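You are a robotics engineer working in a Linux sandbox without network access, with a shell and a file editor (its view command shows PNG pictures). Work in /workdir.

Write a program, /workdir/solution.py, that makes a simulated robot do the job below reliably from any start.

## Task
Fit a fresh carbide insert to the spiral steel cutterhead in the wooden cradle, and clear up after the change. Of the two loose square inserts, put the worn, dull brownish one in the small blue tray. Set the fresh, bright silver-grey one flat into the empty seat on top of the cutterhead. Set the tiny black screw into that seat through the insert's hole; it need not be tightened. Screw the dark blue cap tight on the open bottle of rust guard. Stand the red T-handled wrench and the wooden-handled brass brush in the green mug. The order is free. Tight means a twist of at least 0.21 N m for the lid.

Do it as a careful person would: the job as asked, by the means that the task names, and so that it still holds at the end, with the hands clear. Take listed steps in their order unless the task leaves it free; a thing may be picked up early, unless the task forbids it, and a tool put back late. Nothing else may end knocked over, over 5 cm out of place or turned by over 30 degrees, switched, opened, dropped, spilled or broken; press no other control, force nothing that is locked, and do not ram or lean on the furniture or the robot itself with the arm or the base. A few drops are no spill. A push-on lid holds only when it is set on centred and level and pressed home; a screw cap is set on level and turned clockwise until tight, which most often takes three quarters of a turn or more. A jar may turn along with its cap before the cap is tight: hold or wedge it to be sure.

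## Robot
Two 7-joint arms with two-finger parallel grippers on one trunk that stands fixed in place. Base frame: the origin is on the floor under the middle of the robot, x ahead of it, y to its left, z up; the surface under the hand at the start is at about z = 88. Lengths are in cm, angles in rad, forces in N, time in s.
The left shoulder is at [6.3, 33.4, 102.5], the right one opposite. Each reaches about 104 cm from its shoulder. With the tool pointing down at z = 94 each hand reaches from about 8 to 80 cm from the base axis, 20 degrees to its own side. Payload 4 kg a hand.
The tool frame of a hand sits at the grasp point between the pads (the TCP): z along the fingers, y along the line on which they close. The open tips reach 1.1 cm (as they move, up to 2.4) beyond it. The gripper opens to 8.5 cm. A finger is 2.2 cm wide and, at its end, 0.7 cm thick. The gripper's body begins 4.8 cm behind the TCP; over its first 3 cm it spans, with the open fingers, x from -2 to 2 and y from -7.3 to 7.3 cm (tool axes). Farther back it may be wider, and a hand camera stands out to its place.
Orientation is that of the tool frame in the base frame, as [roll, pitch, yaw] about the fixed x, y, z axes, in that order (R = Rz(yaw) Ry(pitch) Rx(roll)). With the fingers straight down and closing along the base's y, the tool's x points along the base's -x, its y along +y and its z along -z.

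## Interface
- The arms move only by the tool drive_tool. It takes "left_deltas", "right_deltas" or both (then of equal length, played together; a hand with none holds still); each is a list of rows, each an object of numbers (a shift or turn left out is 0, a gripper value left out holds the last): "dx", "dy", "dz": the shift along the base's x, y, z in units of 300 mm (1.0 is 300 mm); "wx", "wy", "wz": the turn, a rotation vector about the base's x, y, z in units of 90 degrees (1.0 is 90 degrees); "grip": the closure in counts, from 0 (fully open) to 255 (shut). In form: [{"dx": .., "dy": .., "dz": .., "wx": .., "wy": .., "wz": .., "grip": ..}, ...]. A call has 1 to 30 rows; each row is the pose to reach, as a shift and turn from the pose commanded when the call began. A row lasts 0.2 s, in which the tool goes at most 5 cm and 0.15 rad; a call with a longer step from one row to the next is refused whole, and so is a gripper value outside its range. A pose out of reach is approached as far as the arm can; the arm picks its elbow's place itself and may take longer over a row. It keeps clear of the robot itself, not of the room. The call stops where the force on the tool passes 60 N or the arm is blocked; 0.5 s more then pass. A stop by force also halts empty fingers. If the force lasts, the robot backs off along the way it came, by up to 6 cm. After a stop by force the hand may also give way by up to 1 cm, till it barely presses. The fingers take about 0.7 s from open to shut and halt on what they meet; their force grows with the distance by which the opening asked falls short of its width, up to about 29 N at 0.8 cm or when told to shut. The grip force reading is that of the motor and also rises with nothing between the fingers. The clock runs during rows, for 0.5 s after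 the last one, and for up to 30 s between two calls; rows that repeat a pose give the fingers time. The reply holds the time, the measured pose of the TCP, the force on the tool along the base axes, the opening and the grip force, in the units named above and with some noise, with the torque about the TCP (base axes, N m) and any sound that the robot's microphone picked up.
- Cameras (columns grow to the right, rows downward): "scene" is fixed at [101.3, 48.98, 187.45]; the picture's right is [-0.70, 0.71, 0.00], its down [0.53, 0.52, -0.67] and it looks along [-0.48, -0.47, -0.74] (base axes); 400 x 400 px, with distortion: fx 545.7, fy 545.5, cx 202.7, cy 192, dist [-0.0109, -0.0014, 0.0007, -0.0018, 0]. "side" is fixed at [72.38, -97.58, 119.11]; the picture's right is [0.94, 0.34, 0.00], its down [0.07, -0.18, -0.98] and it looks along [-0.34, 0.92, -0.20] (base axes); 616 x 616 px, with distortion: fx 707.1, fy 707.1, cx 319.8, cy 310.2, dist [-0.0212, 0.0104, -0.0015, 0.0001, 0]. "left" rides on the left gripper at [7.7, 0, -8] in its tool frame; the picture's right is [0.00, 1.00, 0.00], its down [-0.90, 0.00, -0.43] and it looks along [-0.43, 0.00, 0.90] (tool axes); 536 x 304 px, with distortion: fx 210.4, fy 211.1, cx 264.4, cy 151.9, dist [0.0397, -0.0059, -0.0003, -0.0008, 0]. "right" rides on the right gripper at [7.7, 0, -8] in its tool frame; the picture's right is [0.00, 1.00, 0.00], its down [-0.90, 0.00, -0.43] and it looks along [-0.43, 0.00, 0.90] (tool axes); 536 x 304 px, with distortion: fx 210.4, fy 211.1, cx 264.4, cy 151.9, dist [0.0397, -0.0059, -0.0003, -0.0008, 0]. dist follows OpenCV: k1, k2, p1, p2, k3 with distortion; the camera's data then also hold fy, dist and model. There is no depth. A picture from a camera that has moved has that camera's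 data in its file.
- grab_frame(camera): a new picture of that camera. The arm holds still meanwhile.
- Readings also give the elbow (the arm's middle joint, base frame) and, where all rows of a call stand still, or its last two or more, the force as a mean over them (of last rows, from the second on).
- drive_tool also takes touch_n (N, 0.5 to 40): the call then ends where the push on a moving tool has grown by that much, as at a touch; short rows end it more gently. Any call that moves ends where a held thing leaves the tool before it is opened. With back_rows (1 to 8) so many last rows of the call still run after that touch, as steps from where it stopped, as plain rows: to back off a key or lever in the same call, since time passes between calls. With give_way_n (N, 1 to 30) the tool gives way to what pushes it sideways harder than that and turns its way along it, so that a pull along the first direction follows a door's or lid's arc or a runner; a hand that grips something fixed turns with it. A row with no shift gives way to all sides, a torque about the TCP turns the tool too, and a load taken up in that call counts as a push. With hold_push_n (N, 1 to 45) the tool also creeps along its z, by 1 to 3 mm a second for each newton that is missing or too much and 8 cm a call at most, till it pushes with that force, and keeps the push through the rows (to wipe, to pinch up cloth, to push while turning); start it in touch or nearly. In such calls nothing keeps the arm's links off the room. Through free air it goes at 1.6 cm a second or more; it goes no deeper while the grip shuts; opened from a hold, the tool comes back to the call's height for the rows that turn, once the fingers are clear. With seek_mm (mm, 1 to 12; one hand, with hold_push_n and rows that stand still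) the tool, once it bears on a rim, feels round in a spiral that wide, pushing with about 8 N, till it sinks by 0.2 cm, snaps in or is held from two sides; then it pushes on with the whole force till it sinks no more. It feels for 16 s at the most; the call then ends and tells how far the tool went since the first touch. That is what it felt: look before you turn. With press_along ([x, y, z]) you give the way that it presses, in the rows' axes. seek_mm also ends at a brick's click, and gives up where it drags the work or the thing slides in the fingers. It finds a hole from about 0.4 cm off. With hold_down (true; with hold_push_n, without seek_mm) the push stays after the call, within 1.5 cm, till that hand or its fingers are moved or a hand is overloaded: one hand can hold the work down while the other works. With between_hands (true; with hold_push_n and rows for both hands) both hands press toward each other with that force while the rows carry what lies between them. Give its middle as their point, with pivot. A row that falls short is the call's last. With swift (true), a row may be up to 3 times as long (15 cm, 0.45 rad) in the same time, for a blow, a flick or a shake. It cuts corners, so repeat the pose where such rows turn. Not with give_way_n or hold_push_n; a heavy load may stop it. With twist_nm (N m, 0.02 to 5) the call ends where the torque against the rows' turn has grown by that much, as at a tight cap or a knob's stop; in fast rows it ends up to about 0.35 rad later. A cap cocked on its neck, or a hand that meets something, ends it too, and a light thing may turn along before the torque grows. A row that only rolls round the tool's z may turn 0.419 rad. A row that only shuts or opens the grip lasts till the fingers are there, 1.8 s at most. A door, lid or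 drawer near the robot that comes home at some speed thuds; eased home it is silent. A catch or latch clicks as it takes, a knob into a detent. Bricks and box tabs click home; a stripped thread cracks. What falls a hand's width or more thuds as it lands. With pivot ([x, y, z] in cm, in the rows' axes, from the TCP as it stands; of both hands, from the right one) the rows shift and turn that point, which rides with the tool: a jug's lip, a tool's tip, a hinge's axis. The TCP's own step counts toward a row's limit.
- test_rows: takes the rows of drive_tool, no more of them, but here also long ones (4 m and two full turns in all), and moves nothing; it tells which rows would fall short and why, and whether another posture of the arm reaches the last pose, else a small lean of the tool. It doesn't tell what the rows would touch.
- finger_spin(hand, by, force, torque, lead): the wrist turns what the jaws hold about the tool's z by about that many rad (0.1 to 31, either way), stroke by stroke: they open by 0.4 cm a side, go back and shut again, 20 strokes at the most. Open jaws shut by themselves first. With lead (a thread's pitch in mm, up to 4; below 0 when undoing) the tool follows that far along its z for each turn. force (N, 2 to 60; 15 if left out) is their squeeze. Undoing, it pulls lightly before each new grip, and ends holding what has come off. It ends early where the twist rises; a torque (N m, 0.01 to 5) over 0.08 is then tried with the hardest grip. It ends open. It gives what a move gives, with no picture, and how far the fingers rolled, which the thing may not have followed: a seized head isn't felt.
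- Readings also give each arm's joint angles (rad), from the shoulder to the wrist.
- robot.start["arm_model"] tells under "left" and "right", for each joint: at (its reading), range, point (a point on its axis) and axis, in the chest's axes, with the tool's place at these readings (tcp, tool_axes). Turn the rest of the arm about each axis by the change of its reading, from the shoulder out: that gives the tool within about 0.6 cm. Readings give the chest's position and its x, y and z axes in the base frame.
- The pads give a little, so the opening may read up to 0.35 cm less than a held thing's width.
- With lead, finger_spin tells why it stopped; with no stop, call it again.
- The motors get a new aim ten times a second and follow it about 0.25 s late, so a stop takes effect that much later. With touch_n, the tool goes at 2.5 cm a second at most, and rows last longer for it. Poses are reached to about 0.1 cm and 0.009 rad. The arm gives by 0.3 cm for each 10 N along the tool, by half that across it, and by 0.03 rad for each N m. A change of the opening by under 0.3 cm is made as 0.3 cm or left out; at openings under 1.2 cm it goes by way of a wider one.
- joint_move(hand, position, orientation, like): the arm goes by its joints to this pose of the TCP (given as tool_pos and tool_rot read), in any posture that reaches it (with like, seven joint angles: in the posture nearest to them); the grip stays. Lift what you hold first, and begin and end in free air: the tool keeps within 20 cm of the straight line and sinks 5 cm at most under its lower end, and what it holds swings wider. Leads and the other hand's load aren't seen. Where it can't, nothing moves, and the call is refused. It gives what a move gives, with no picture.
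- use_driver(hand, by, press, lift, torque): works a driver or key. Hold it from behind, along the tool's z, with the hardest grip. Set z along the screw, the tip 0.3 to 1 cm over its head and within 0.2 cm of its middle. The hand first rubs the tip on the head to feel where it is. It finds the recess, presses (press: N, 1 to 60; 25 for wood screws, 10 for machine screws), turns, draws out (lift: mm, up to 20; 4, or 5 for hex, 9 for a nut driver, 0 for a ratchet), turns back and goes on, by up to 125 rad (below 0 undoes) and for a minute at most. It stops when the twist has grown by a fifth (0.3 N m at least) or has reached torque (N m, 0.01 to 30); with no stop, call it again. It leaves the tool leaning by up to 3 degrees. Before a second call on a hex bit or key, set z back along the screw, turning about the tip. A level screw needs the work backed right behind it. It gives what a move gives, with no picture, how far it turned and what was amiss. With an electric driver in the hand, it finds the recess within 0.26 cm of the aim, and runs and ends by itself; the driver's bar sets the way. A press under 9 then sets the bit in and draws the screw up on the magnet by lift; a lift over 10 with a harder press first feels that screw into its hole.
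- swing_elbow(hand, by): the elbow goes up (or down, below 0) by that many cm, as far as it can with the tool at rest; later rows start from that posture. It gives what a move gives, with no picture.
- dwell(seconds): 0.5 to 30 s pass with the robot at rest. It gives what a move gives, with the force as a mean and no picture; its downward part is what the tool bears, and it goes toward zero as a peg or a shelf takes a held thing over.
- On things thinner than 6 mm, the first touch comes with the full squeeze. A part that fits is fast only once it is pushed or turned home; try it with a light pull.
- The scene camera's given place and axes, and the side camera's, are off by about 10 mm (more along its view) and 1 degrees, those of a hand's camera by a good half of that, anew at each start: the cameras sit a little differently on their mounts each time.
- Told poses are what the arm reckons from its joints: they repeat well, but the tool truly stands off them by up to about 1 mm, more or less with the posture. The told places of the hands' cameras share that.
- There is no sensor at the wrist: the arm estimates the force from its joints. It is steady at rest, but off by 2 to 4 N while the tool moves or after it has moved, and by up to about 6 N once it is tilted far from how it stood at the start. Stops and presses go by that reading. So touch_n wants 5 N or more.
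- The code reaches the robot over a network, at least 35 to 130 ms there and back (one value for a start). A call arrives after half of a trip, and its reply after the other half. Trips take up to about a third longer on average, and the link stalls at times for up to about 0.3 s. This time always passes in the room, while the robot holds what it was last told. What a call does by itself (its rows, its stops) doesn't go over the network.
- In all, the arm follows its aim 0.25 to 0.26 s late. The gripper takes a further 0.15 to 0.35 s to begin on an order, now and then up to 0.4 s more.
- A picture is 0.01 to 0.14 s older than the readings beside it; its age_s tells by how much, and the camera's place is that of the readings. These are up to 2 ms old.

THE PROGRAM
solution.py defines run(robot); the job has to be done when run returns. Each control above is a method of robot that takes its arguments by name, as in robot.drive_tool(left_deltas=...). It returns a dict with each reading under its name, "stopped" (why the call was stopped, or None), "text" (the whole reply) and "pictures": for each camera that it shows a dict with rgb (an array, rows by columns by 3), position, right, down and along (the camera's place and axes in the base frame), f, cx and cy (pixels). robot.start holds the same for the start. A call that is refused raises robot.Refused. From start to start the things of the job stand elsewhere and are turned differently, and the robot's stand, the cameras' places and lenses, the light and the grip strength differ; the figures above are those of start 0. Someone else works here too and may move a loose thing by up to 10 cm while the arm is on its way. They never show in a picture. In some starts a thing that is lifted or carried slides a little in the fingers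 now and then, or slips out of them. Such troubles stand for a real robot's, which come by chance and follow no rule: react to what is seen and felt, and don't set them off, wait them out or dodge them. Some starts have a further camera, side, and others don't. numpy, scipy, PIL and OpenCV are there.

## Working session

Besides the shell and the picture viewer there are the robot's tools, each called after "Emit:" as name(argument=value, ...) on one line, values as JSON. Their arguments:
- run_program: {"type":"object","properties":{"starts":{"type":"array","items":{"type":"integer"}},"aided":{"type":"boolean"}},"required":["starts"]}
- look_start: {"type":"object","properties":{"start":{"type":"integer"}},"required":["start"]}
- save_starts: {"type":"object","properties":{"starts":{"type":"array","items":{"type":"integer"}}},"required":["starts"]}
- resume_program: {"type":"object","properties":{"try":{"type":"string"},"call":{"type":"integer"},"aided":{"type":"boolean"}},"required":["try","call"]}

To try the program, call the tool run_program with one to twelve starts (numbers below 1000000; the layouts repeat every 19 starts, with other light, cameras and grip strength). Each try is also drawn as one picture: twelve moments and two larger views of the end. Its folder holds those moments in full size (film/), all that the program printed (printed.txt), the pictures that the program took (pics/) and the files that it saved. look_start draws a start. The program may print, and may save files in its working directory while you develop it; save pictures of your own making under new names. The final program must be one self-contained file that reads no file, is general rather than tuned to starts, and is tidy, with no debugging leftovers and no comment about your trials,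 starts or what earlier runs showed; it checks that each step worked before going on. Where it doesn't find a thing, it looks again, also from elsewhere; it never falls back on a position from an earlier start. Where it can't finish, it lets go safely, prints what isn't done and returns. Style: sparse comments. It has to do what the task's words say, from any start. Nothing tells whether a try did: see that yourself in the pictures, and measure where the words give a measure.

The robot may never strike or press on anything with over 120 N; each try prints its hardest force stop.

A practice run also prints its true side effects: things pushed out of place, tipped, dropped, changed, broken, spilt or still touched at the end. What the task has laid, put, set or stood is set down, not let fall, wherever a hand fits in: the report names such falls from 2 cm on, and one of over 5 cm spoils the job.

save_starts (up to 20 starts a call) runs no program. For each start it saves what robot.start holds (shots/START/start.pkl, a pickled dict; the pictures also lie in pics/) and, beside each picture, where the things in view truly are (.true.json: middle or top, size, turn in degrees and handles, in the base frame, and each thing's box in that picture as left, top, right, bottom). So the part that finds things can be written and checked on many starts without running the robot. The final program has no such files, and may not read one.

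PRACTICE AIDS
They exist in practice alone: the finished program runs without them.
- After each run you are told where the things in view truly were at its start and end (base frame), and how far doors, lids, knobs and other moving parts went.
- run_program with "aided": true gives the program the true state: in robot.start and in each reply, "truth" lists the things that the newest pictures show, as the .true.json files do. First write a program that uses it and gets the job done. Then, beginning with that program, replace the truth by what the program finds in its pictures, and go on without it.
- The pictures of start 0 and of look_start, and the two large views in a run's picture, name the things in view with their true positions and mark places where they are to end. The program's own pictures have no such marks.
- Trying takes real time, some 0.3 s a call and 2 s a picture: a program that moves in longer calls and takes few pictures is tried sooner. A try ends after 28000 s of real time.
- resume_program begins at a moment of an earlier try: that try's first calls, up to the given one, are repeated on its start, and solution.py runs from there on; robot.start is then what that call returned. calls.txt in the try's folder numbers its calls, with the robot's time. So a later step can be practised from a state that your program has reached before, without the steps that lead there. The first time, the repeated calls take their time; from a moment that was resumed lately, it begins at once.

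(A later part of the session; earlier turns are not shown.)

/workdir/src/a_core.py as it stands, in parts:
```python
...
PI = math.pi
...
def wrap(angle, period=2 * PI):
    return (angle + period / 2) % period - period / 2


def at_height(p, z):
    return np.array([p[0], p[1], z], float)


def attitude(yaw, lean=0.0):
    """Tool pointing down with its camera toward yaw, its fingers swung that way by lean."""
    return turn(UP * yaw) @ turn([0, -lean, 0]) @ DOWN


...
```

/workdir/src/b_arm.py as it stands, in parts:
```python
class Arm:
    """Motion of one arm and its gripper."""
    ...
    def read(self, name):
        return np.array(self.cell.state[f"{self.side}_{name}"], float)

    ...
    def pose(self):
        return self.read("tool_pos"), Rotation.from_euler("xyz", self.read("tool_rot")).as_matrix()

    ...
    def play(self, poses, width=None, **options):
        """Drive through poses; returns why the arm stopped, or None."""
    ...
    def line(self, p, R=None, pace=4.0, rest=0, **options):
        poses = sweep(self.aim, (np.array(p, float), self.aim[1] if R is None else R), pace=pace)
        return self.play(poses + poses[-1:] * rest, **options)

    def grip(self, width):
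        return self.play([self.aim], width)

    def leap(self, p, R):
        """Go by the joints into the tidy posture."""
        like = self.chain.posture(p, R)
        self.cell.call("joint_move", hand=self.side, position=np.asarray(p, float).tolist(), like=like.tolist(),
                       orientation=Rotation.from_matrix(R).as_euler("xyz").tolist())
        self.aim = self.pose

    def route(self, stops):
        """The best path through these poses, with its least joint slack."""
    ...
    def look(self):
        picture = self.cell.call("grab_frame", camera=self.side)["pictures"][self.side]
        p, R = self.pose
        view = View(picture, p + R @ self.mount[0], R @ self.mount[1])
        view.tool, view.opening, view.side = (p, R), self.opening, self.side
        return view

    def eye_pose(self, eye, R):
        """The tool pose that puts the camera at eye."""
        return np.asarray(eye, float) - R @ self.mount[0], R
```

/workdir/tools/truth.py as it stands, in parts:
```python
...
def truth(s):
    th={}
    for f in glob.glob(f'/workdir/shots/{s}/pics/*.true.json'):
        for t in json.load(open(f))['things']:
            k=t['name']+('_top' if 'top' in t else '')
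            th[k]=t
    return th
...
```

```bash
cd /workdir && cat src/b_arm.py src/x_collect.py && cat tools/dev.py tools/truth.py
```

```text
class Arm:
    """Motion of one arm and its gripper."""

    def __init__(self, cell, side):
        self.cell, self.side = cell, side
        self.chain = Chain(cell.state, side)
        self.aim = self.pose
        start = View(cell.state["pictures"][side])
        p, R = self.pose
        self.mount = R.T @ (start.position - p), Rotation.from_matrix(R.T @ start.axes).as_matrix()

    def read(self, name):
        return np.array(self.cell.state[f"{self.side}_{name}"], float)

    @property
    def pose(self):
        return self.read("tool_pos"), Rotation.from_euler("xyz", self.read("tool_rot")).as_matrix()

    @property
    def opening(self):
        return float(self.read("opening"))

    def play(self, poses, width=None, **options):
        """Drive through poses; returns why the arm stopped, or None."""
        for first in range(0, len(poses), 30):
            part, (p0, R0) = poses[first:first + 30], self.aim
            rows = [dict(zip(("dx", "dy", "dz", "wx", "wy", "wz"),
                             np.r_[(p - p0) / 30, turn_vector(R @ R0.T) / (PI / 2)].tolist())) for p, R in part]
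            if width is not None:
                for row in rows:
                    row["grip"] = float(np.clip(255 * (1 - width / SHUT), 0, 255))
            reply = self.cell.call("drive_tool", **{f"{self.side}_deltas": rows}, **options)
            self.aim = part[-1]
            short = "out of reach" in reply["text"]
            if reply["stopped"] or short or norm(self.pose[0] - self.aim[0]) > 0.6:
                self.aim = self.pose
                return reply["stopped"] or "short"
        return None

    def line(self, p, R=None, pace=4.0, rest=0, **options):
        poses = sweep(self.aim, (np.array(p, float), self.aim[1] if R is None else R), pace=pace)
        return self.play(poses + poses[-1:] * rest, **options)

    def grip(self, width):
        return self.play([self.aim], width)

    def leap(self, p, R):
        """Go by the joints into the tidy posture."""
        like = self.chain.posture(p, R)
        self.cell.call("joint_move", hand=self.side, position=np.asarray(p, float).tolist(), like=like.tolist(),
                       orientation=Rotation.from_matrix(R).as_euler("xyz").tolist())
        self.aim = self.pose

    def route(self, stops):
        """The best path through these poses, with its least joint slack."""
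        q, here, path, least = self.read("joint angles"), self.aim, [], PI
        for stop in stops:
            options = []
            for way in (0, 1, -1):
                poses = sweep(here, stop, way)
                if len(poses) < 56:
                    options.append((*self.chain.follow(q, poses), poses))
                    if options[-1][1] > 0.1:
                        break
            q, slack, poses = max(options, key=lambda option: option[1])
            here, path, least = stop, path + poses, min(least, slack)
        return path, least

    def look(self):
        picture = self.cell.call("grab_frame", camera=self.side)["pictures"][self.side]
        p, R = self.pose
        view = View(picture, p + R @ self.mount[0], R @ self.mount[1])
        view.tool, view.opening, view.side = (p, R), self.opening, self.side
        return view

    def eye_pose(self, eye, R):
        """The tool pose that puts the camera at eye."""
        return np.asarray(eye, float) - R @ self.mount[0], R
import pickle
class Cell:
    def __init__(self, robot):
        self.robot, self.state = robot, dict(robot.start)
        self.truth={}
        self.note(robot.start)
    def note(self,r):
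        for t in r.get('truth') or []: self.truth[t['name']+('_top' if 'top' in t else '')]=t
    def call(self, name, **arguments):
        reply = getattr(self.robot, name)(**arguments)
        self.note(reply)
        if "time_s" in reply:
            self.state.update(reply)
            odd=[l for l in reply['text'].split('\n') if not l.startswith(('left','right','chest','time_s')) or 'reach' in l]
            if odd: print(name,reply['time_s'],odd)
        return reply

def run(robot):
    cell=Cell(robot)
    arms={s:Arm(cell,s) for s in ('left','right')}
    out=[]
    def snap(arm,tag):
        v=arm.look(); out.append(dict(tag=tag,**v.__dict__))
    for s,a in arms.items():
        snap(a,'start')
        a.line(at_height(a.aim[0],120))
    R=math.radians
    arms['left'].leap(np.array([28,58,120.]),attitude(R(45)))
    for s,sg in (('right',-1),('left',1)):
        a=arms[s]
        plan=[(30,34,-10,25),(48,36,20,25),(66,28,0,25),(68,8,-30,28),(46,10,-60,15),(32,6,-100,20),(36,22,-10,0)]
        for i,(x,y,yw,ln) in enumerate(plan):
            goal=a.eye_pose([x,y*sg,121],attitude(R(yw)*sg,R(ln)))
            if i==0:
                a.leap(goal[0]+[0,0,6],goal[1])
            path,sl=a.route([goal])
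            qp=a.chain.follow(a.read('joint angles'),path)[0]
            st=a.play(path+path[-1:])
            print(s,i,st,round(sl,2),round(a.chain.comfort(*goal),2),'pred',np.round(qp,2),'got',a.read('joint angles'),'tidy',np.round(a.chain.posture(*goal),2),np.round(a.pose[0]-goal[0],2))
            snap(a,f'survey{i}')
        a.grip(2.2); snap(a,'g22')
        a.grip(0); snap(a,'g0')
        a.grip(SHUT)
        path,sl=a.route([(np.array([28,58*sg,120.]),attitude(R(45)*sg))])
        print('park',sl,a.play(path),a.read('joint angles'))
    pickle.dump((out,cell.truth),open('views.pkl','wb'))
import sys,pickle,glob,os,time
import numpy as np,cv2
np.set_printoptions(precision=3,suppress=True,linewidth=220)
for f in sorted(glob.glob('/workdir/src/[a-w]_*.py')):
    exec(compile(open(f).read(),f,'exec'))
def mkview(d):
    v=View.__new__(View); v.__dict__.update(d)
    if isinstance(v.rgb,bytes): v.rgb=cv2.imdecode(np.frombuffer(v.rgb,np.uint8),1)
    return v
def load(run):
    out,truth=pickle.load(open(f'/workdir/runs/{run}/views.pkl','rb'))
    return [mkview(d) for d in out],truth
def save(name,ims,cols=None,rgb=True):
    if not isinstance(ims,list): ims=[ims]
    ims=[np.dstack([i]*3) if i.ndim==2 else i for i in ims]
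    ims=[np.clip(i,0,255).astype(np.uint8) for i in ims]
    cols=cols or len(ims)
    H=max(i.shape[0] for i in ims);W=max(i.shape[1] for i in ims)
    ims=[cv2.copyMakeBorder(i,0,H-i.shape[0],0,W-i.shape[1],0) for i in ims]
    while len(ims)%cols: ims.append(np.zeros_like(ims[0]))
    o=np.vstack([np.hstack(ims[i:i+cols]) for i in range(0,len(ims),cols)])
    cv2.imwrite(f'/workdir/view/{name}.png',o[:,:,::-1] if rgb else o)
def zoom(i,s): return cv2.resize(i,None,fx=s,fy=s,interpolation=cv2.INTER_CUBIC)
def label(i,t,y=12):
    i=np.ascontiguousarray(i); cv2.putText(i,str(t),(2,y),0,0.42,(255,255,0),1); return i
import json,pickle,glob
def truth(s):
    th={}
    for f in glob.glob(f'/workdir/shots/{s}/pics/*.true.json'):
        for t in json.load(open(f))['things']:
            k=t['name']+('_top' if 'top' in t else '')
            th[k]=t
    return th
def start(s): return pickle.load(open(f'/workdir/shots/{s}/start.pkl','rb'))
```

```bash
cd /workdir && cat tools/cal.py tools/fing.py
```

```text
from dev import *
def remount(v,m):
    p,R=v.tool; v.position=p+R@m[0]; v.axes=R@m[1]
def mount_of(v):
    p,R=v.tool; return R.T@(v.position-p),R.T@v.axes
def hand_mask(v):
    # pixels covered by the gripper, generous
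    m=np.full(v.rgb.shape[:2],255,np.uint8)
    h=v.opening/2
    p,R=v.tool
    for s in (1,-1):
        for box in ([(-1.6,1.7),(h-0.6,h+1.9),(-3,2.2 if h>3.5 else 3.1)],[(-2.3,2.6),(0,h+3.8),(-7,-1.8)]):
            P=np.array([[x,s*y,z] for x in box[0] for y in box[1] for z in box[2]])
            cv2.fillConvexPoly(m,cv2.convexHull(np.clip(v.project(P@R.T+p),-2000,2000).astype(np.int32)),0)
    return m
def ortho(v,x0,x1,y0,y1,res,z,img=None):
    X,Y=np.meshgrid(np.arange(x0,x1,res),np.arange(y0,y1,res),indexing='ij')
    uv=v.project(np.dstack([X,Y,np.full_like(X,z)])).astype(np.float32)
    return cv2.remap(v.rgb if img is None else img,uv[...,0],uv[...,1],cv2.INTER_CUBIC),cv2.remap(hand_mask(v),uv[...,0],uv[...,1],cv2.INTER_NEAREST)
def ties(vs,z,reach):
    res=0.15;x0,y0=18,-70
    O=[]
    for v in vs:
        g=np.log(cv2.cvtColor(v.rgb,cv2.COLOR_RGB2GRAY).astype(np.float32)+10)
        o,m=ortho(v,x0,95,y0,70,res,z,g)
        o=cv2.GaussianBlur(o,(0,0),0.9)-cv2.GaussianBlur(o,(0,0),4)
        O.append((o,cv2.erode(m,np.ones((41,41),np.uint8))))
    T=[];h=12
    for i in range(len(vs)):
        o,m=O[i]
        oc=np.clip(o,-0.03,0.03)
        pts=cv2.goodFeaturesToTrack(oc,250,0.01,14,mask=m,blockSize=13)
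        if pts is None: continue
        for j in range(i+1,len(vs)):
            o2,m2=O[j]
            for c,r in pts[:,0].astype(int):
                if not m2[r,c] or min(r,c,o.shape[0]-r-1,o.shape[1]-c-1)<h+reach: continue
                t=o[r-h:r+h+1,c-h:c+h+1]
                s=cv2.matchTemplate(o2[r-h-reach:r+h+reach+1,c-h-reach:c+h+reach+1],t,cv2.TM_CCOEFF_NORMED)
                _,best,_,(a,b)=cv2.minMaxLoc(s)
                if best<0.55 or min(a,b)<1 or max(a,b)>2*reach-1: continue
                n=s[b-1:b+2,a-1:a+2]
                g=np.array([n[2,1]-n[0,1],n[1,2]-n[1,0]])/2
                cr=(n[2,2]+n[0,0]-n[0,2]-n[2,0])/4
                H=-np.array([[n[2,1]+n[0,1]-2*n[1,1],cr],[cr,n[1,2]+n[1,0]-2*n[1,1]]])
                if np.linalg.eigvalsh(H)[0]<0.01: continue
                d=np.array([b-reach,a-reach])+np.linalg.solve(H,g)
                A=np.array([x0+r*res,y0+c*res,z]);B=A+np.r_[d*res,0]
                T.append((i,j,vs[i].project(A),vs[j].project(B),np.linalg.cholesky(H/0.15).T,t.std()))
    return T
def solve(vs,T,m0,z,scale,fixt=None):
    I=np.array([t[0] for t in T]);J=np.array([t[1] for t in T])
    W=np.array([t[4] for t in T])
    ra=np.array([vs[t[0]].rays(t[2])@vs[t[0]].axes for t in T]); rb=np.array([vs[t[1]].rays(t[3])@vs[t[1]].axes for t in T])
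    P=np.array([v.tool[0] for v in vs]);Rs=np.array([v.tool[1] for v in vs])
    def mk(x): return (m0[0]+x[:3] if fixt is None else fixt(m0[1]@turn(x[3:6]))),m0[1]@turn(x[3:6])
    def hit(k,r,m,z):
        c=P[k]+Rs[k]@m[0]; d=np.einsum('nij,nj->ni',Rs[k],r@m[1].T)
        return c+d*((z-c[:,2])/d[:,2])[:,None]
    def f(x):
        m=mk(x); d=(hit(I,ra,m,z+x[6])-hit(J,rb,m,z+x[6]))[:,:2]
        return np.r_[np.einsum('nij,nj->ni',W,d).ravel(),x[:3]*0.01]
    x=np.zeros(7)
    for sc in scale:
        x=least_squares(f,x,loss='cauchy',f_scale=sc,x_scale=[1,1,1,.03,.03,.03,1]).x
    r=f(x)[:-3].reshape(-1,2)
    return mk(x),z+x[6],np.linalg.norm(r,axis=1)
def calibrate(vs):
    m0=mount_of(vs[0]);m=m0;z=88.
    for reach,scale in ((14,(0.5,0.15,0.05)),(4,(0.05,0.025))):
        T=ties(vs,z,reach)
        m,z,r=solve(vs,T,m,z,scale)
        for v in vs: remount(v,m)
    return m,z,r,m0,T
if __name__=='__main__':
    out={}
    for s in range(6):
        vs,tr=load(f'005_start{s}')
        for side in ('left','right'):
            V=[v for v in vs if v.side==side and v.tag[0]=='s']
            t=time.time()
            m,z,r,m0,T=calibrate(V)
            print(s,side,m[0],m[0]-m0[0],np.degrees(turn_vector(m0[1].T@m[1])),round(z,3),len(r),(r<0.05).sum(),np.median(r).round(3),round(time.time()-t,1))
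            out[s,side]=m,z
    pickle.dump(out,open('cal0.pkl','wb'))
from cal import *
def samp(img,uv):
    uv=np.asarray(uv,np.float32); sh=uv.shape[:-1]
    from scipy.ndimage import map_coordinates
    return map_coordinates(img,[uv[...,1].ravel(),uv[...,0].ravel()],order=1,mode='nearest').reshape(sh)
PAR=dict(tip=1.08,half=4.265,back=-1.1,e3=0.0,e4=0.11,e5=0.74,front=1.1,L=3.75,r=0.5)
def model(P,w=8.53):
    h=w/2+P['half']-4.265; tip=P['tip']+math.sqrt(5.75**2-(w/2-0.57)**2)-4.4
    pts=[];dirs=[];kind=[]
    # dir: step toward the brighter side, and tangent
    for s in (1,-1):
        def add(k,a,b,n,d):
            a,b=np.array(a,float),np.array(b,float)
            for f in np.linspace(0,1,n):
                pts.append((a+(b-a)*f)*[1,s,1]);dirs.append((np.array(d)*[1,s,1],unit(b-a)*[1,s,1]));kind.append(k)
        add(1,(P['back'],h,tip-0.9),(P['back'],h,tip-3.3),30,(0,-1,0))
        add(2,(-0.4,h,tip),(0.4,h,tip),8,(0,-1,0))
        cx,cz=1.1-P['r']+P['r']*0.83+P['e3']*0.83,tip-P['r']+P['r']*0.56+P['e3']*0.56
        add(3,(cx,h+0.15,cz),(cx,h+0.6,cz),6,(1,0,0))
        add(4,(P['front'],h+P['e4'],tip-0.8),(P['front'],h+P['e4'],tip-3.5),20,(0,1,0))
        add(5,(P['front'],h+P['e5'],tip-1.5),(P['front'],h+P['e5'],tip-3.5),15,(0,-1,0))
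    d=np.array(dirs)
    return np.array(pts),d[:,0],d[:,1],np.array(kind)
def normals(v,X,D,Tn):
    uv=v.project(X);t=v.project(X+0.01*Tn)-uv;n=np.c_[t[:,1],-t[:,0]];n/=np.linalg.norm(n,axis=1)[:,None]
    return uv,n*np.sign(((v.project(X+0.01*D)-uv)*n).sum(1))[:,None]
def edges(g,uv,n,reach):
    s=np.arange(-reach-2,reach+2.01,0.25)
    pr=samp(g,uv[:,None]+s[None,:,None]*n[:,None])
    from scipy.ndimage import gaussian_filter1d
    d=gaussian_filter1d(pr,2.5,axis=1,order=1)*4
    k=d[:,8:-8].argmax(1)+8;i=np.arange(len(k))
    a,b,c=d[i,k-1],d[i,k],d[i,k+1]
    off=s[k]+0.25*np.clip(0.5*(a-c)/np.minimum(a-2*b+c,-1e-9),-1,1)
    return uv+off[:,None]*n,b
def toolview(v,m):
    w=View.__new__(View);w.__dict__.update(v.__dict__);w.position,w.axes=m;return w
def fit(v,g,m0,P,use=(1,2,3,4,5),fixR=False):
    X,D,Tn,kind=model(P)
    w=toolview(v,m0)
    uv,n=normals(w,X,D,Tn)
    gs=cv2.GaussianBlur(g,(0,0),2);gx,gy=cv2.Sobel(gs,-1,1,0),cv2.Sobel(gs,-1,0,1)
    k=kind<=3
    a=np.arange(-1.6,1.61,0.16);G=np.stack(np.meshgrid(a,a,a),-1).reshape(-1,3)
    U=w.project(X[k][::2][None]-G[:,None]); N=n[k][::2]; wt=np.where(kind[k][::2]==3,4,1)
    sc=((samp(gx,U)*N[:,0]+samp(gy,U)*N[:,1])*wt).sum(1)
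    m=(m0[0]+G[sc.argmax()],m0[1])
    k=np.isin(kind,use)
    for reach in (3,2,1.5):
        uv,n=normals(toolview(v,m),X,D,Tn)
        e,st=edges(g,uv,n,reach)
        ok=(uv[:,1]<300)&(st>2)
        def f(x):
            return np.r_[((toolview(v,(m[0]+x[:3],m[1]@turn(x[3:]))).project(X)-e)*n).sum(1)[ok&k],x[3:]*(1e4 if fixR else 1)]
        x=least_squares(f,np.zeros(6),loss='cauchy',f_scale=0.3,x_scale=[1,1,1,.1,.1,.1]).x
        m=(m[0]+x[:3],m[1]@turn(x[3:]))
    r=((toolview(v,m).project(X)-e)*n).sum(1)
    return m,(e,n,ok,kind,r,st)
if __name__=='__main__':
    cal=pickle.load(open('cal0.pkl','rb'));ims=[];data={}
    for s in range(6):
        vs,tr=load(f'005_start{s}')
        for side in ('left','right'):
            V=[v for v in vs if v.side==side and v.tag[0]=='s']
            g=np.mean([cv2.cvtColor(v.rgb,cv2.COLOR_RGB2GRAY) for v in V],0).astype(np.float32)
            m0=mount_of(V[0])
            m,(e,n,ok,kind,r,st)=fit(V[0],g,m0,PAR)
            c=cal[s,side][0]
            print(s,side,m[0]-c[0],np.degrees(turn_vector(c[1].T@m[1])),[ '%.2f/%.2f'%(r[ok&(kind==k)].mean(),r[ok&(kind==k)].std()) for k in range(1,6)])
            data[s,side]=(m,e,n,ok)
            im=zoom(np.dstack([255*(g/255)**.6]*3)[170:,100:440],4).astype(np.uint8)
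            for u in toolview(V[0],m).project(model(PAR)[0]): cv2.circle(im,tuple(np.round((u-[100,170]+0.5)*4-0.5).astype(int)),1,(255,0,0),-1)
            ims.append(im)
    save('a',ims[:3],1)
    pickle.dump(data,open('fing0.pkl','wb'))
```

View /workdir/start0/pics/000_scene.png

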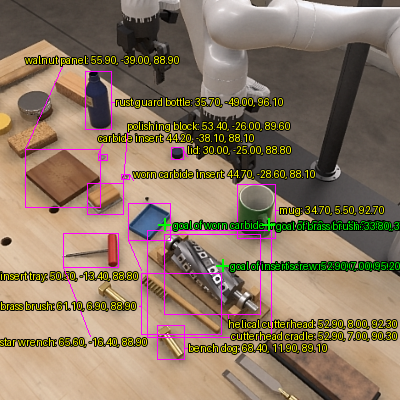

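```bash
cd /workdir && python3 -c "
import sys; sys.path.insert(0,'tools')
from truth import *
for k,t in truth(0).items(): print(k,{a:b for a,b in t.items() if a not in ('name','box')})
"; ls runs/003_start0 runs/004_start0 runs/005_start0; ls view
```

```text
worn carbide insert {'centre': [44.7, -28.6, 88.1], 'size': [1.5, 1.5, 0.2], 'yaw': 27.0, 'tilt': 0, 'foot_top_z': [88.0, 88.2]}
insert tray {'centre': [50.5, -13.4, 88.8], 'size': [8.5, 6.0, 1.6], 'yaw': -170.0, 'tilt': 0, 'foot_top_z': [88.0, 89.6]}
carbide insert {'centre': [44.2, -38.1, 88.1], 'size': [1.5, 1.5, 0.2], 'yaw': 96.0, 'tilt': 0, 'foot_top_z': [88.0, 88.2]}
top insert seat_top {'top': [52.9, 7.0, 95.2], 'size': [1.7, 1.7], 'yaw': -108.0}
insert screw {'centre': [46.1, -19.1, 88.4], 'size': [1.0, 1.0, 0.8], 'yaw': 156.0, 'tilt': 0, 'foot_top_z': [88.0, 88.8]}
rust guard bottle {'centre': [35.7, -49.0, 96.1], 'size': [5.8, 5.8, 16.3], 'yaw': 50.0, 'tilt': 0, 'foot_top_z': [88.0, 104.3]}
star wrench {'centre': [65.6, -16.4, 88.9], 'size': [8.0, 12.0, 2.0], 'yaw': -129.0, 'tilt': 1, 'foot_top_z': [87.8, 90.0]}
mug_top {'top': [33.8, 3.9, 88.7], 'size': [5.1, 5.1], 'yaw': 60.0}
brass brush {'centre': [61.1, 6.9, 88.9], 'size': [20.0, 1.8, 2.6], 'yaw': -87.0, 'tilt': 90, 'foot_top_z': [88.0, 89.8]}
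helical cutterhead {'centre': [52.9, 8.0, 92.3], 'size': [25.0, 6.6, 6.5], 'yaw': -90.0, 'tilt': 0, 'foot_top_z': [89.1, 95.6]}
mug {'centre': [34.7, 5.5, 92.7], 'size': [11.6, 7.8, 9.5], 'yaw': 60.0, 'tilt': 0, 'foot_top_z': [88.0, 97.5], 'handles': [[37.3, 10.1, 93.5]]}
lid {'centre': [30.0, -25.0, 88.8], 'size': [3.0, 3.0, 1.6], 'yaw': -90.0, 'tilt': 0, 'foot_top_z': [88.0, 89.6]}
cutterhead cradle {'centre': [52.9, 7.0, 90.3], 'size': [28.0, 8.4, 4.6], 'yaw': -90.0, 'tilt': 0, 'foot_top_z': [88.0, 92.6]}
polishing block {'centre': [53.4, -26.0, 89.6], 'size': [7.0, 5.0, 3.2], 'yaw': -5.0, 'tilt': 0, 'foot_top_z': [88.0, 91.2]}
walnut panel {'centre': [55.9, -39.0, 88.9], 'size': [14.0, 12.0, 1.8], 'yaw': -90.0, 'tilt': 0, 'foot_top_z': [88.0, 89.8]}
bench dog {'centre': [68.4, 11.9, 89.1], 'size': [2.5, 2.5, 6.4], 'yaw': -10.0, 'tilt': 86, 'foot_top_z': [87.7, 90.6]}
runs/003_start0:
brush.pkl
brush.png
calls.txt
film
film.png
mug.pkl
mug.png
pics
printed.txt
seat108.pkl
seat108.png
seat98c.pkl
seat98c.png
seat98d.pkl
seat98d.png
seat98e.pkl
seat98e.png
seat99.pkl
seat99.png
seat99b.pkl
seat99b.png
solution.py
top_l.pkl
top_l.png
top_r.pkl
top_r.png

runs/004_start0:
c1.pkl
c1.png
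c2.pkl
c2.png
c3.pkl
c3.png
c4.pkl
c4.png
c5.pkl
c5.png
c6.pkl
c6.png
calls.txt
film
film.png
pics
printed.txt
solution.py

runs/005_start0:
calls.txt
film
film.png
pics
printed.txt
solution.py
views.pkl
a.png
b.png
sc_a.png
sc_b.png
```

```bash
cd /workdir && python3 tools/mont.py view/a.png 3 3 190,90,340,240 runs/003_start0/seat98c.png runs/003_start0/seat98d.png runs/003_start0/seat98e.png runs/003_start0/seat99.png runs/003_start0/seat99b.png runs/004_start0/c1.png; cat tools/mont.py; cat runs/004_start0/solution.py | tail -30
```

```text
import sys,cv2,numpy as np
# usage: mont.py out cols scale [crop x0,y0,x1,y1] files...
a=sys.argv[1:]
out,cols,sc=a[0],int(a[1]),float(a[2]);a=a[3:]
crop=None
if ',' in a[0]: crop=list(map(int,a[0].split(',')));a=a[1:]
ims=[]
for f in a:
    i=cv2.imread(f)
    if crop: i=i[crop[1]:crop[3],crop[0]:crop[2]]
    i=cv2.resize(i,None,fx=sc,fy=sc,interpolation=cv2.INTER_CUBIC if sc>1 else cv2.INTER_AREA)
    cv2.putText(i,'/'.join(f.split('/')[1:])[-40:],(2,12),0,0.42,(255,255,0),1)
    ims.append(i)
H=max(i.shape[0] for i in ims);W=max(i.shape[1] for i in ims)
ims=[cv2.copyMakeBorder(i,0,H-i.shape[0],0,W-i.shape[1],0) for i in ims]
while len(ims)%cols: ims.append(np.zeros_like(ims[0]))
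cv2.imwrite(out,np.vstack([np.hstack(ims[i:i+cols]) for i in range(0,len(ims),cols)]))
        b.move(h,p+[0,0,10],R)
    b.move(h,[47,7,106],yaw(0))
    view('c1',0,0,[6.8,0,-3.2])
    view('c2',0,-35,[5.5,0,-2.0])
    view('c3',-108,-35,[4,0,1.5])
    view('c4',-175,0,[6.5,0,-2.0])
    view('c5',-178,-40,[5,0,-1.0])
    b.move(h,[47,7,106],yaw(-90))
    b.move(h,[47,7,106],yaw(0))
    view('c6',72,-35,[4,0,1.5])
    b.move(h,[44,14,100],yaw(0))
    # fine positioning behaviour
    for d in [0.03,0.03,0.03,0.03,-0.03,-0.03,-0.03,-0.03,0.1,-0.1,0.3,-0.3]:
        for ax in ['dx','dy','dz']:
            p0=np.array(b.last[h+'_tool_pos'])
            b.last=robot.drive_tool(left_deltas=[{ax:d/30}])
            print(ax,d,np.round(np.array(b.last[h+'_tool_pos'])-p0,2),b.last[h+'_tool_pos'],b.last[h+'_tool_rot'],b.last[h+'_ft_force'])
    for g in [190,255]:
        b.grip(h,g)
        b.move(h,[44,14,91.2],yaw(0))
        b.move(h,[44,14,89.8],yaw(0),touch_n=6,step=0.1)
        print(b.last['text'])
        b.last=robot.dwell(seconds=0.5); print(b.last[h+'_tool_pos'],b.last[h+'_ft_force'])
        for i in range(10):
            b.last=robot.drive_tool(left_deltas=[{'dz':0.04/30}]*3)
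            print('up',b.last[h+'_tool_pos'],b.last[h+'_tool_rot'],b.last[h+'_ft_force'],b.last[h+'_opening'])
        for i in range(10):
            b.last=robot.drive_tool(left_deltas=[{'dz':-0.04/30}]*3)
            print('dn',b.last[h+'_tool_pos'],b.last[h+'_tool_rot'],b.last[h+'_ft_force'],b.last[h+'_opening'])
        b.move(h,[44,14,93],yaw(0))
```

View /workdir/view/a.png

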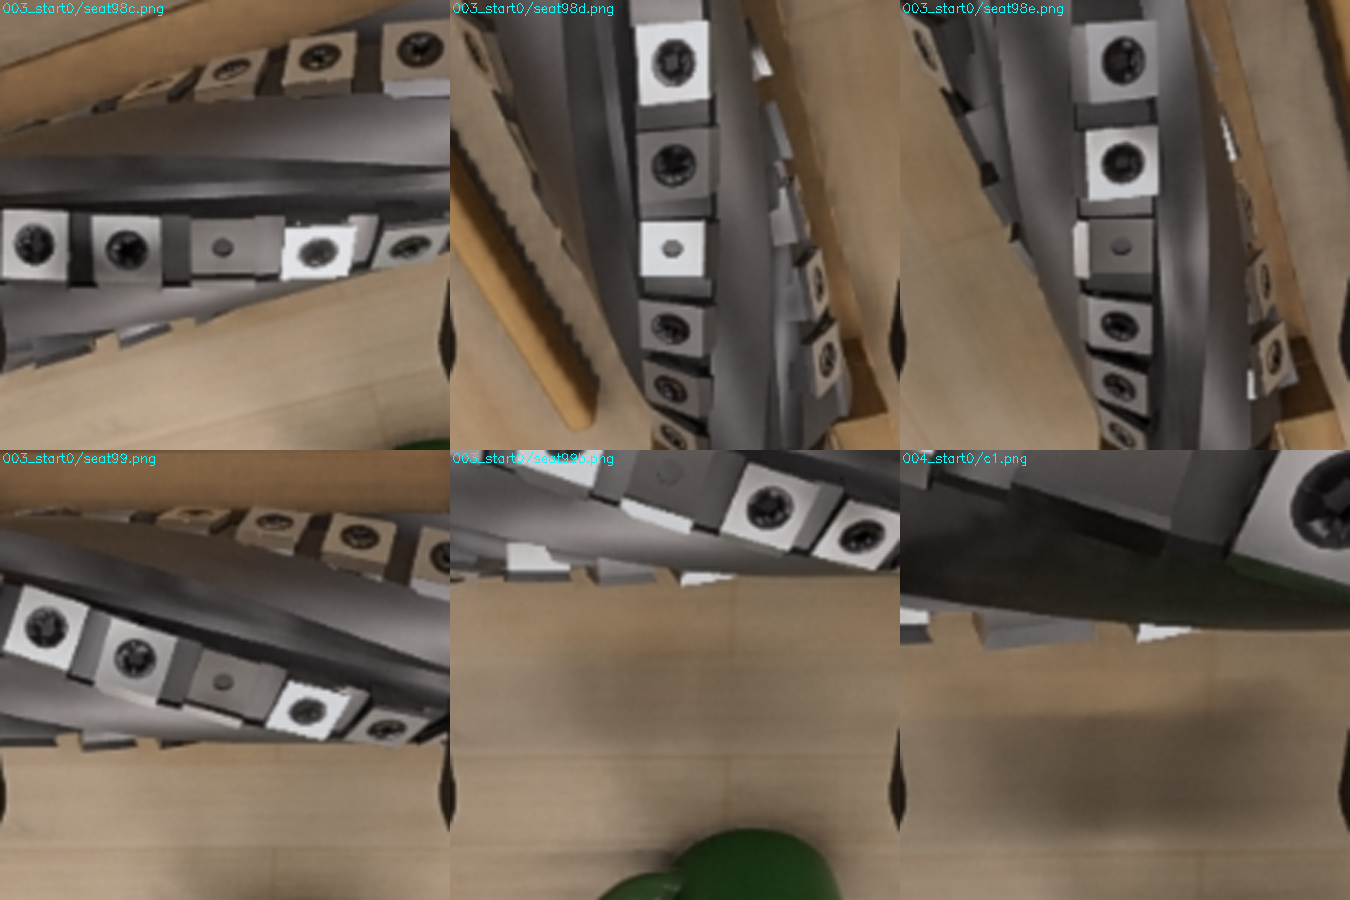

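```bash
cd /workdir && python3 tools/mont.py view/a.png 2 1.6 runs/004_start0/c?.png
```

```text
(no output)
```

View /workdir/view/a.png

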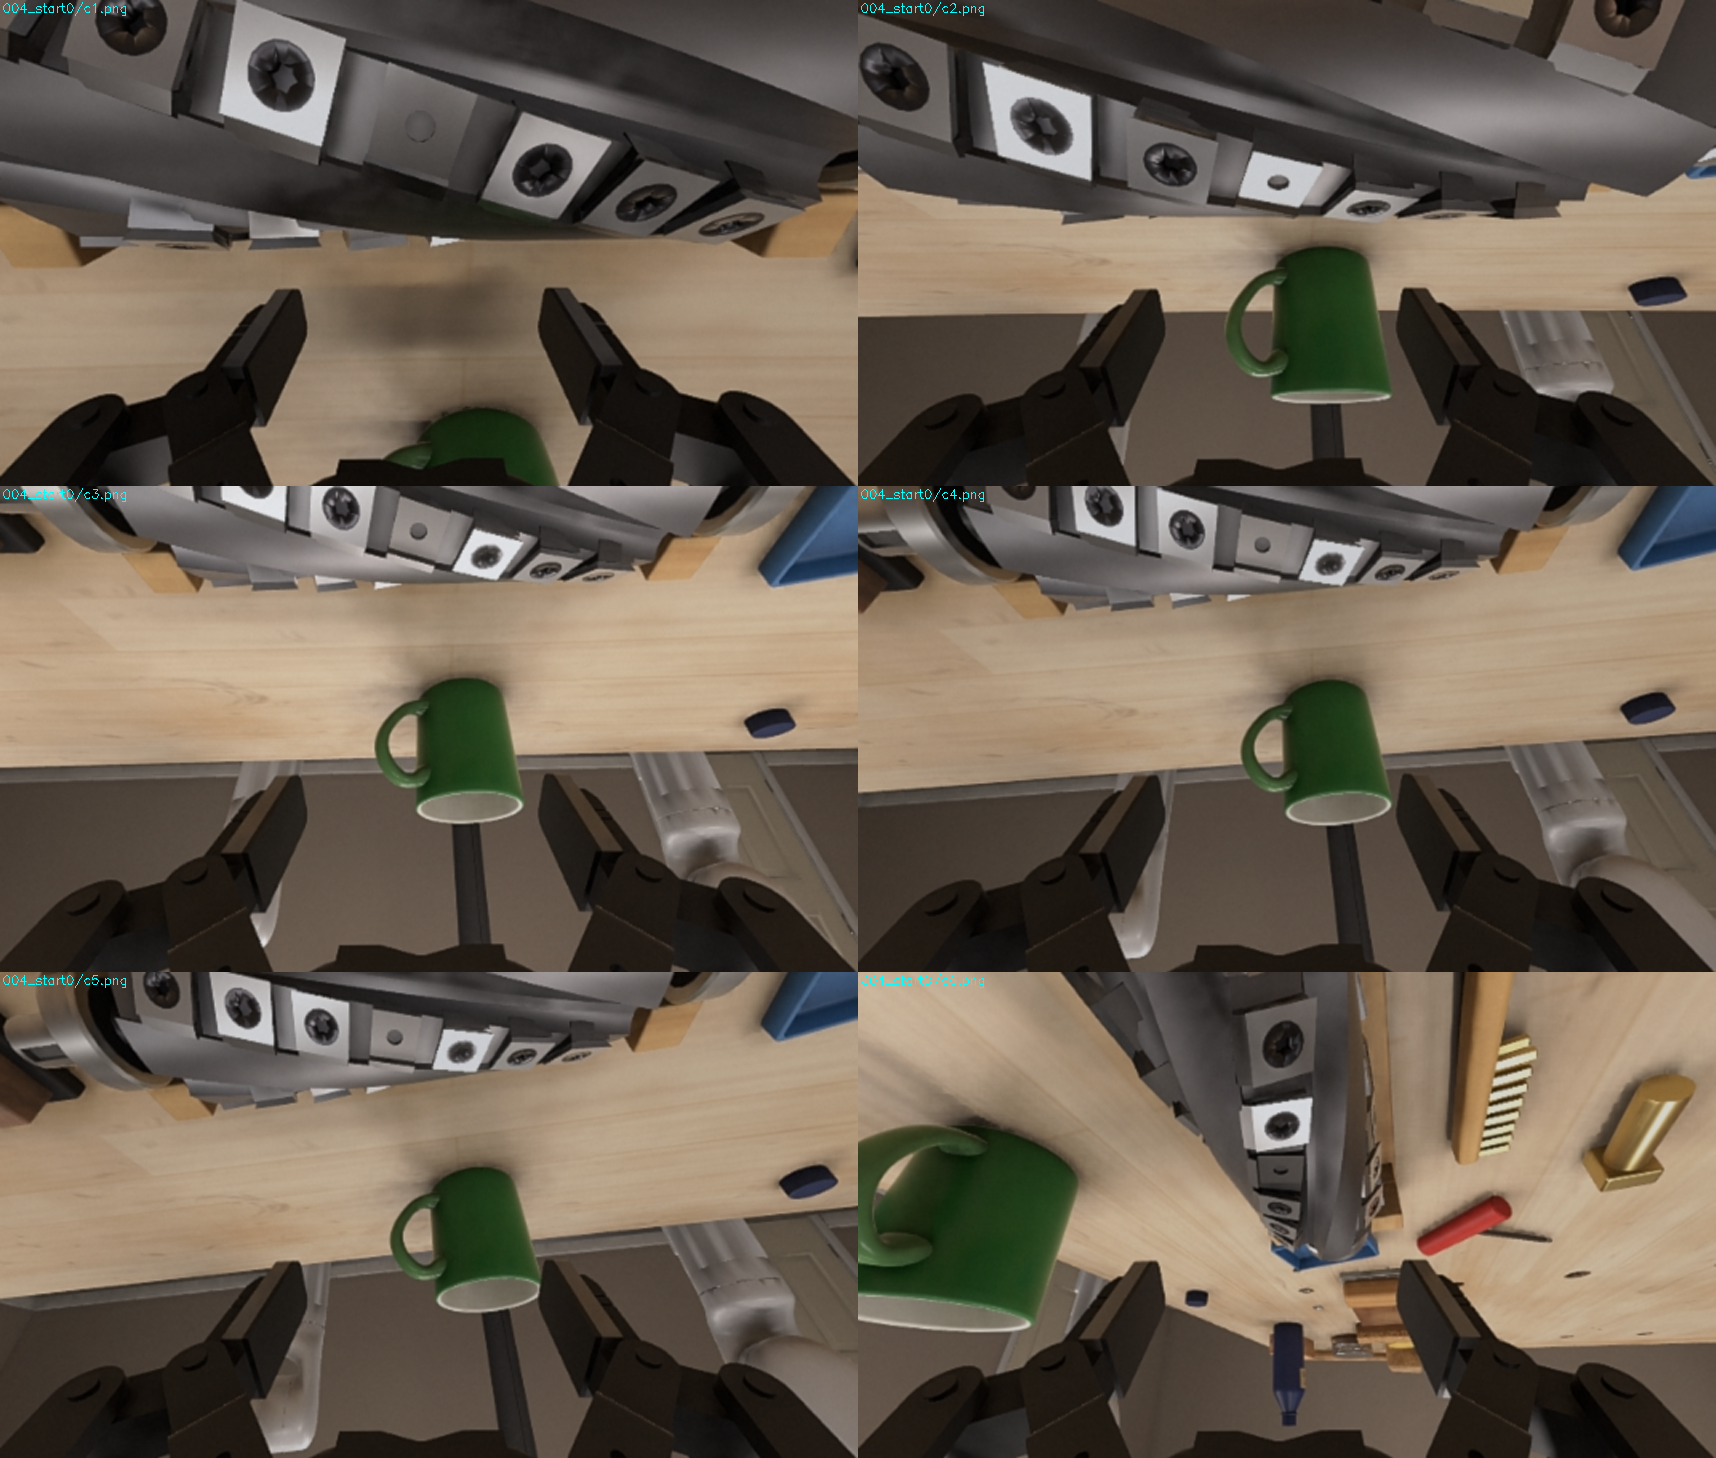

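```bash
cd /workdir && cat > src/x_dev.py <<'EOF'
import pickle
LOG=open('log.txt','w')
def log(*a):
    print(*[np.round(x,2) if isinstance(x,(float,np.ndarray)) else x for x in a],file=LOG,flush=True)
class Cell:
    def __init__(self, robot):
        self.robot, self.state = robot, dict(robot.start)
        self.truth={}; self.views=[]; self.n=0
        self.note(robot.start)
    def note(self,r):
        for t in r.get('truth') or []: self.truth[t['name']+('_top' if 'top' in t else '')]=t
    def call(self, name, **arguments):
        reply = getattr(self.robot, name)(**arguments)
        self.n+=1
        self.note(reply)
        if "time_s" in reply:
            self.state.update(reply)
            odd=[l for l in reply['text'].split('\n') if not l.startswith(('left','right','chest','time_s')) or 'reach' in l]
            if odd: log('   #',self.n,name,reply['time_s'],odd)
        return reply
rad=math.radians
def snap(arm,tag):
    v=arm.look(); arm.cell.views.append(dict(tag=tag,**v.__dict__))
    cv2.imwrite(f'v_{tag}.png',v.rgb[:,:,::-1])
    return v
def st(a,tag):
    log(tag,'#%d'%a.cell.n,a.pose[0],a.read('tool_rot'),'F',a.read('ft_force'),'T',a.read('ft_torque'),'open',a.opening,a.read('finger_force'))
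def go(a,p,R,**k):
    path,sl=a.route([(np.array(p,float),R)])
    if sl<0.02: log('slack',sl)
    return a.play(path+path[-1:],**k)
def fine(a,p,R):
    p=np.array(p,float)
    a.line(p+[0,0,0.5],R,rest=1)
    e=a.pose[0]-a.aim[0]; Re=a.pose[1]@a.aim[1].T
    a.line(p-e,R,rest=1)
def tr(cell,n):
    t=cell.truth[n]; return np.array(t.get('centre',t.get('top'))),rad(t['yaw'])
def show(cell,*names):
    for n in names: log('  truth',n,{k:v for k,v in cell.truth.get(n,{}).items() if k in('centre','yaw','tilt','foot_top_z')})
def begin(robot):
    cell=Cell(robot)
    arms={s:Arm(cell,s) for s in ('left','right')}
    for s,a in arms.items():
        a.line(at_height(a.aim[0],120))
    arms['left'].leap(np.array([28,58,120.]),attitude(rad(45)))
    arms['right'].leap(np.array([45,-30,120.]),attitude(0))
    return cell,arms
def finish(cell):
    pickle.dump((cell.views,cell.truth),open('views.pkl','wb'))
EOF
cat > src/y_phys1.py <<'EOF'
def run(robot):
    cell,arms=begin(robot); a=arms['right']
    p,y=tr(cell,'carbide insert'); y=wrap(y,PI/2)
    a.grip(2.6)
    go(a,at_height(p,96),attitude(y)); snap(a,'i0')
    fine(a,at_height(p,91.0),attitude(y)); st(a,'above'); snap(a,'i1')
    a.line(at_height(a.aim[0],90.0),pace=0.1,touch_n=6); st(a,'touch')
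    a.grip(1.0); st(a,'grip'); snap(a,'i2'); show(cell,'carbide insert')
    a.line(at_height(a.aim[0],93),pace=1); st(a,'lift'); snap(a,'i3'); show(cell,'carbide insert')
    s,sy=tr(cell,'top insert seat_top')
    a.line(at_height(a.aim[0],104))
    # fingers closing along the row
    go(a,at_height(s,104),attitude(rad(-18)))
    fine(a,at_height(s,98.6),attitude(rad(-18))); st(a,'over'); snap(a,'s0'); show(cell,'carbide insert')
    a.line(at_height(a.aim[0],97.2),pace=0.1,touch_n=5); st(a,'touch along'); snap(a,'s1'); show(cell,'carbide insert')
    a.line(at_height(a.aim[0],101),pace=1)
    go(a,at_height(s,101),attitude(rad(72)))
    fine(a,at_height(s,98.6),attitude(rad(72))); st(a,'over'); snap(a,'s2'); show(cell,'carbide insert')
    a.line(at_height(a.aim[0],97.2),pace=0.1,touch_n=5); st(a,'touch across'); snap(a,'s3'); show(cell,'carbide insert')
    a.grip(2.1); st(a,'open'); snap(a,'s4'); show(cell,'carbide insert')
    a.line(at_height(a.aim[0],101),pace=1); snap(a,'s5'); show(cell,'carbide insert')
    go(a,*a.eye_pose(at_height(s,107),attitude(0,rad(25)))); snap(a,'s6')
    go(a,at_height(s,106),attitude(0))
    p,y=tr(cell,'insert screw')
    go(a,at_height(p,106),attitude(0))
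    go(a,at_height(p,96),attitude(0)); snap(a,'w0')
    fine(a,at_height(p,90.85),attitude(0)); st(a,'screw above'); snap(a,'w1')
    a.grip(0.4); st(a,'grip'); snap(a,'w2'); show(cell,'insert screw')
    a.line(at_height(a.aim[0],93),pace=1); st(a,'lift'); snap(a,'w3'); show(cell,'insert screw')
    a.line(at_height(a.aim[0],104))
    go(a,at_height(s,104),attitude(rad(-18)))
    s,_=tr(cell,'carbide insert')
    fine(a,at_height(s,99),attitude(rad(-18))); st(a,'over'); snap(a,'w4'); show(cell,'insert screw','carbide insert')
    a.line(at_height(a.aim[0],97.2),pace=0.1,touch_n=5); st(a,'touch'); snap(a,'w5'); show(cell,'insert screw','carbide insert')
    a.grip(1.6); st(a,'open'); snap(a,'w6'); show(cell,'insert screw','carbide insert')
    a.line(at_height(a.aim[0],101),pace=1); snap(a,'w7'); show(cell,'insert screw','carbide insert')
    go(a,*a.eye_pose(at_height(s,107),attitude(0,rad(25)))); snap(a,'w8')
    finish(cell)
EOF
cat src/a_core.py src/b_arm.py src/x_dev.py src/y_phys1.py > solution.py
```

```text
(no output)
```

Emit:
run_program(starts=[0], aided=true)

```text
start 0: the program ran to its end; ended at 86 s after 59 calls; force stops 0; side effects: none; picture: runs/006_start0/film.png
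truly, at the start (base frame, cm): worn carbide insert middle [44.7, -28.6, 88.1], turned 27.0 degrees; insert tray middle [50.5, -13.4, 88.8], turned -170.0 degrees; carbide insert middle [44.2, -38.1, 88.1], turned 96.0 degrees; top insert seat top [52.9, 7.0, 95.2], turned -108.0 degrees; insert screw middle [46.1, -19.1, 88.4], turned 156.0 degrees; rust guard bottle middle [35.7, -49.0, 96.1], turned 50.0 degrees; star wrench middle [65.6, -16.4, 88.9], turned -129.0 degrees; mug top [33.8, 3.9, 88.7], turned 60.0 degrees; brass brush middle [61.1, 6.9, 88.9], turned -87.0 degrees; helical cutterhead middle [52.9, 8.0, 92.3], turned -90.0 degrees; mug middle [34.7, 5.5, 92.7], turned 60.0 degrees; lid middle [30.0, -25.0, 88.8], turned -90.0 degrees; cutterhead cradle middle [52.9, 7.0, 90.3], turned -90.0 degrees; polishing block middle [53.4, -26.0, 89.6], turned -5.0 degrees; walnut panel middle [55.9, -39.0, 88.9], turned -90.0 degrees; bench dog middle [68.4, 11.9, 89.1], turned -10.0 degrees
truly, at the end (base frame, cm): worn carbide insert middle [44.7, -28.6, 88.1], turned 27.0 degrees; insert tray middle [50.6, -13.4, 88.8], turned -169.0 degrees; carbide insert middle [44.1, -37.6, 88.1], turned 94.0 degrees; top insert seat top [52.9, 7.0, 95.2], turned -108.0 degrees; insert screw middle [44.1, -37.6, 88.4], turned 158.0 degrees; rust guard bottle middle [35.7, -49.0, 96.1], turned 50.0 degrees; star wrench middle [65.6, -16.4, 88.9], turned -129.0 degrees; mug top [33.8, 3.9, 88.7], turned 60.0 degrees; brass brush middle [61.1, 6.9, 88.9], turned -87.0 degrees; walnut panel middle [55.9, -39.0, 88.9], turned -90.0 degrees; lid middle [30.0, -25.0, 88.8], turned -90.0 degrees; polishing block middle [53.4, -26.0, 89.6], turned -5.0 degrees; sanding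 block middle [53.4, -55.0, 89.5], turned -5.0 degrees; beech blank middle [32.4, -63.0, 90.0], turned -85.0 degrees; wax tin lid middle [45.4, -65.0, 91.6], turned -90.0 degrees; wax tin middle [45.4, -65.0, 89.9], turned -90.0 degrees
truly, parts that move: walnut peg slides from 0 (shut) to 20 (open) mm: 0 at the start, 0 to 0 on the way, 0 at the end
```

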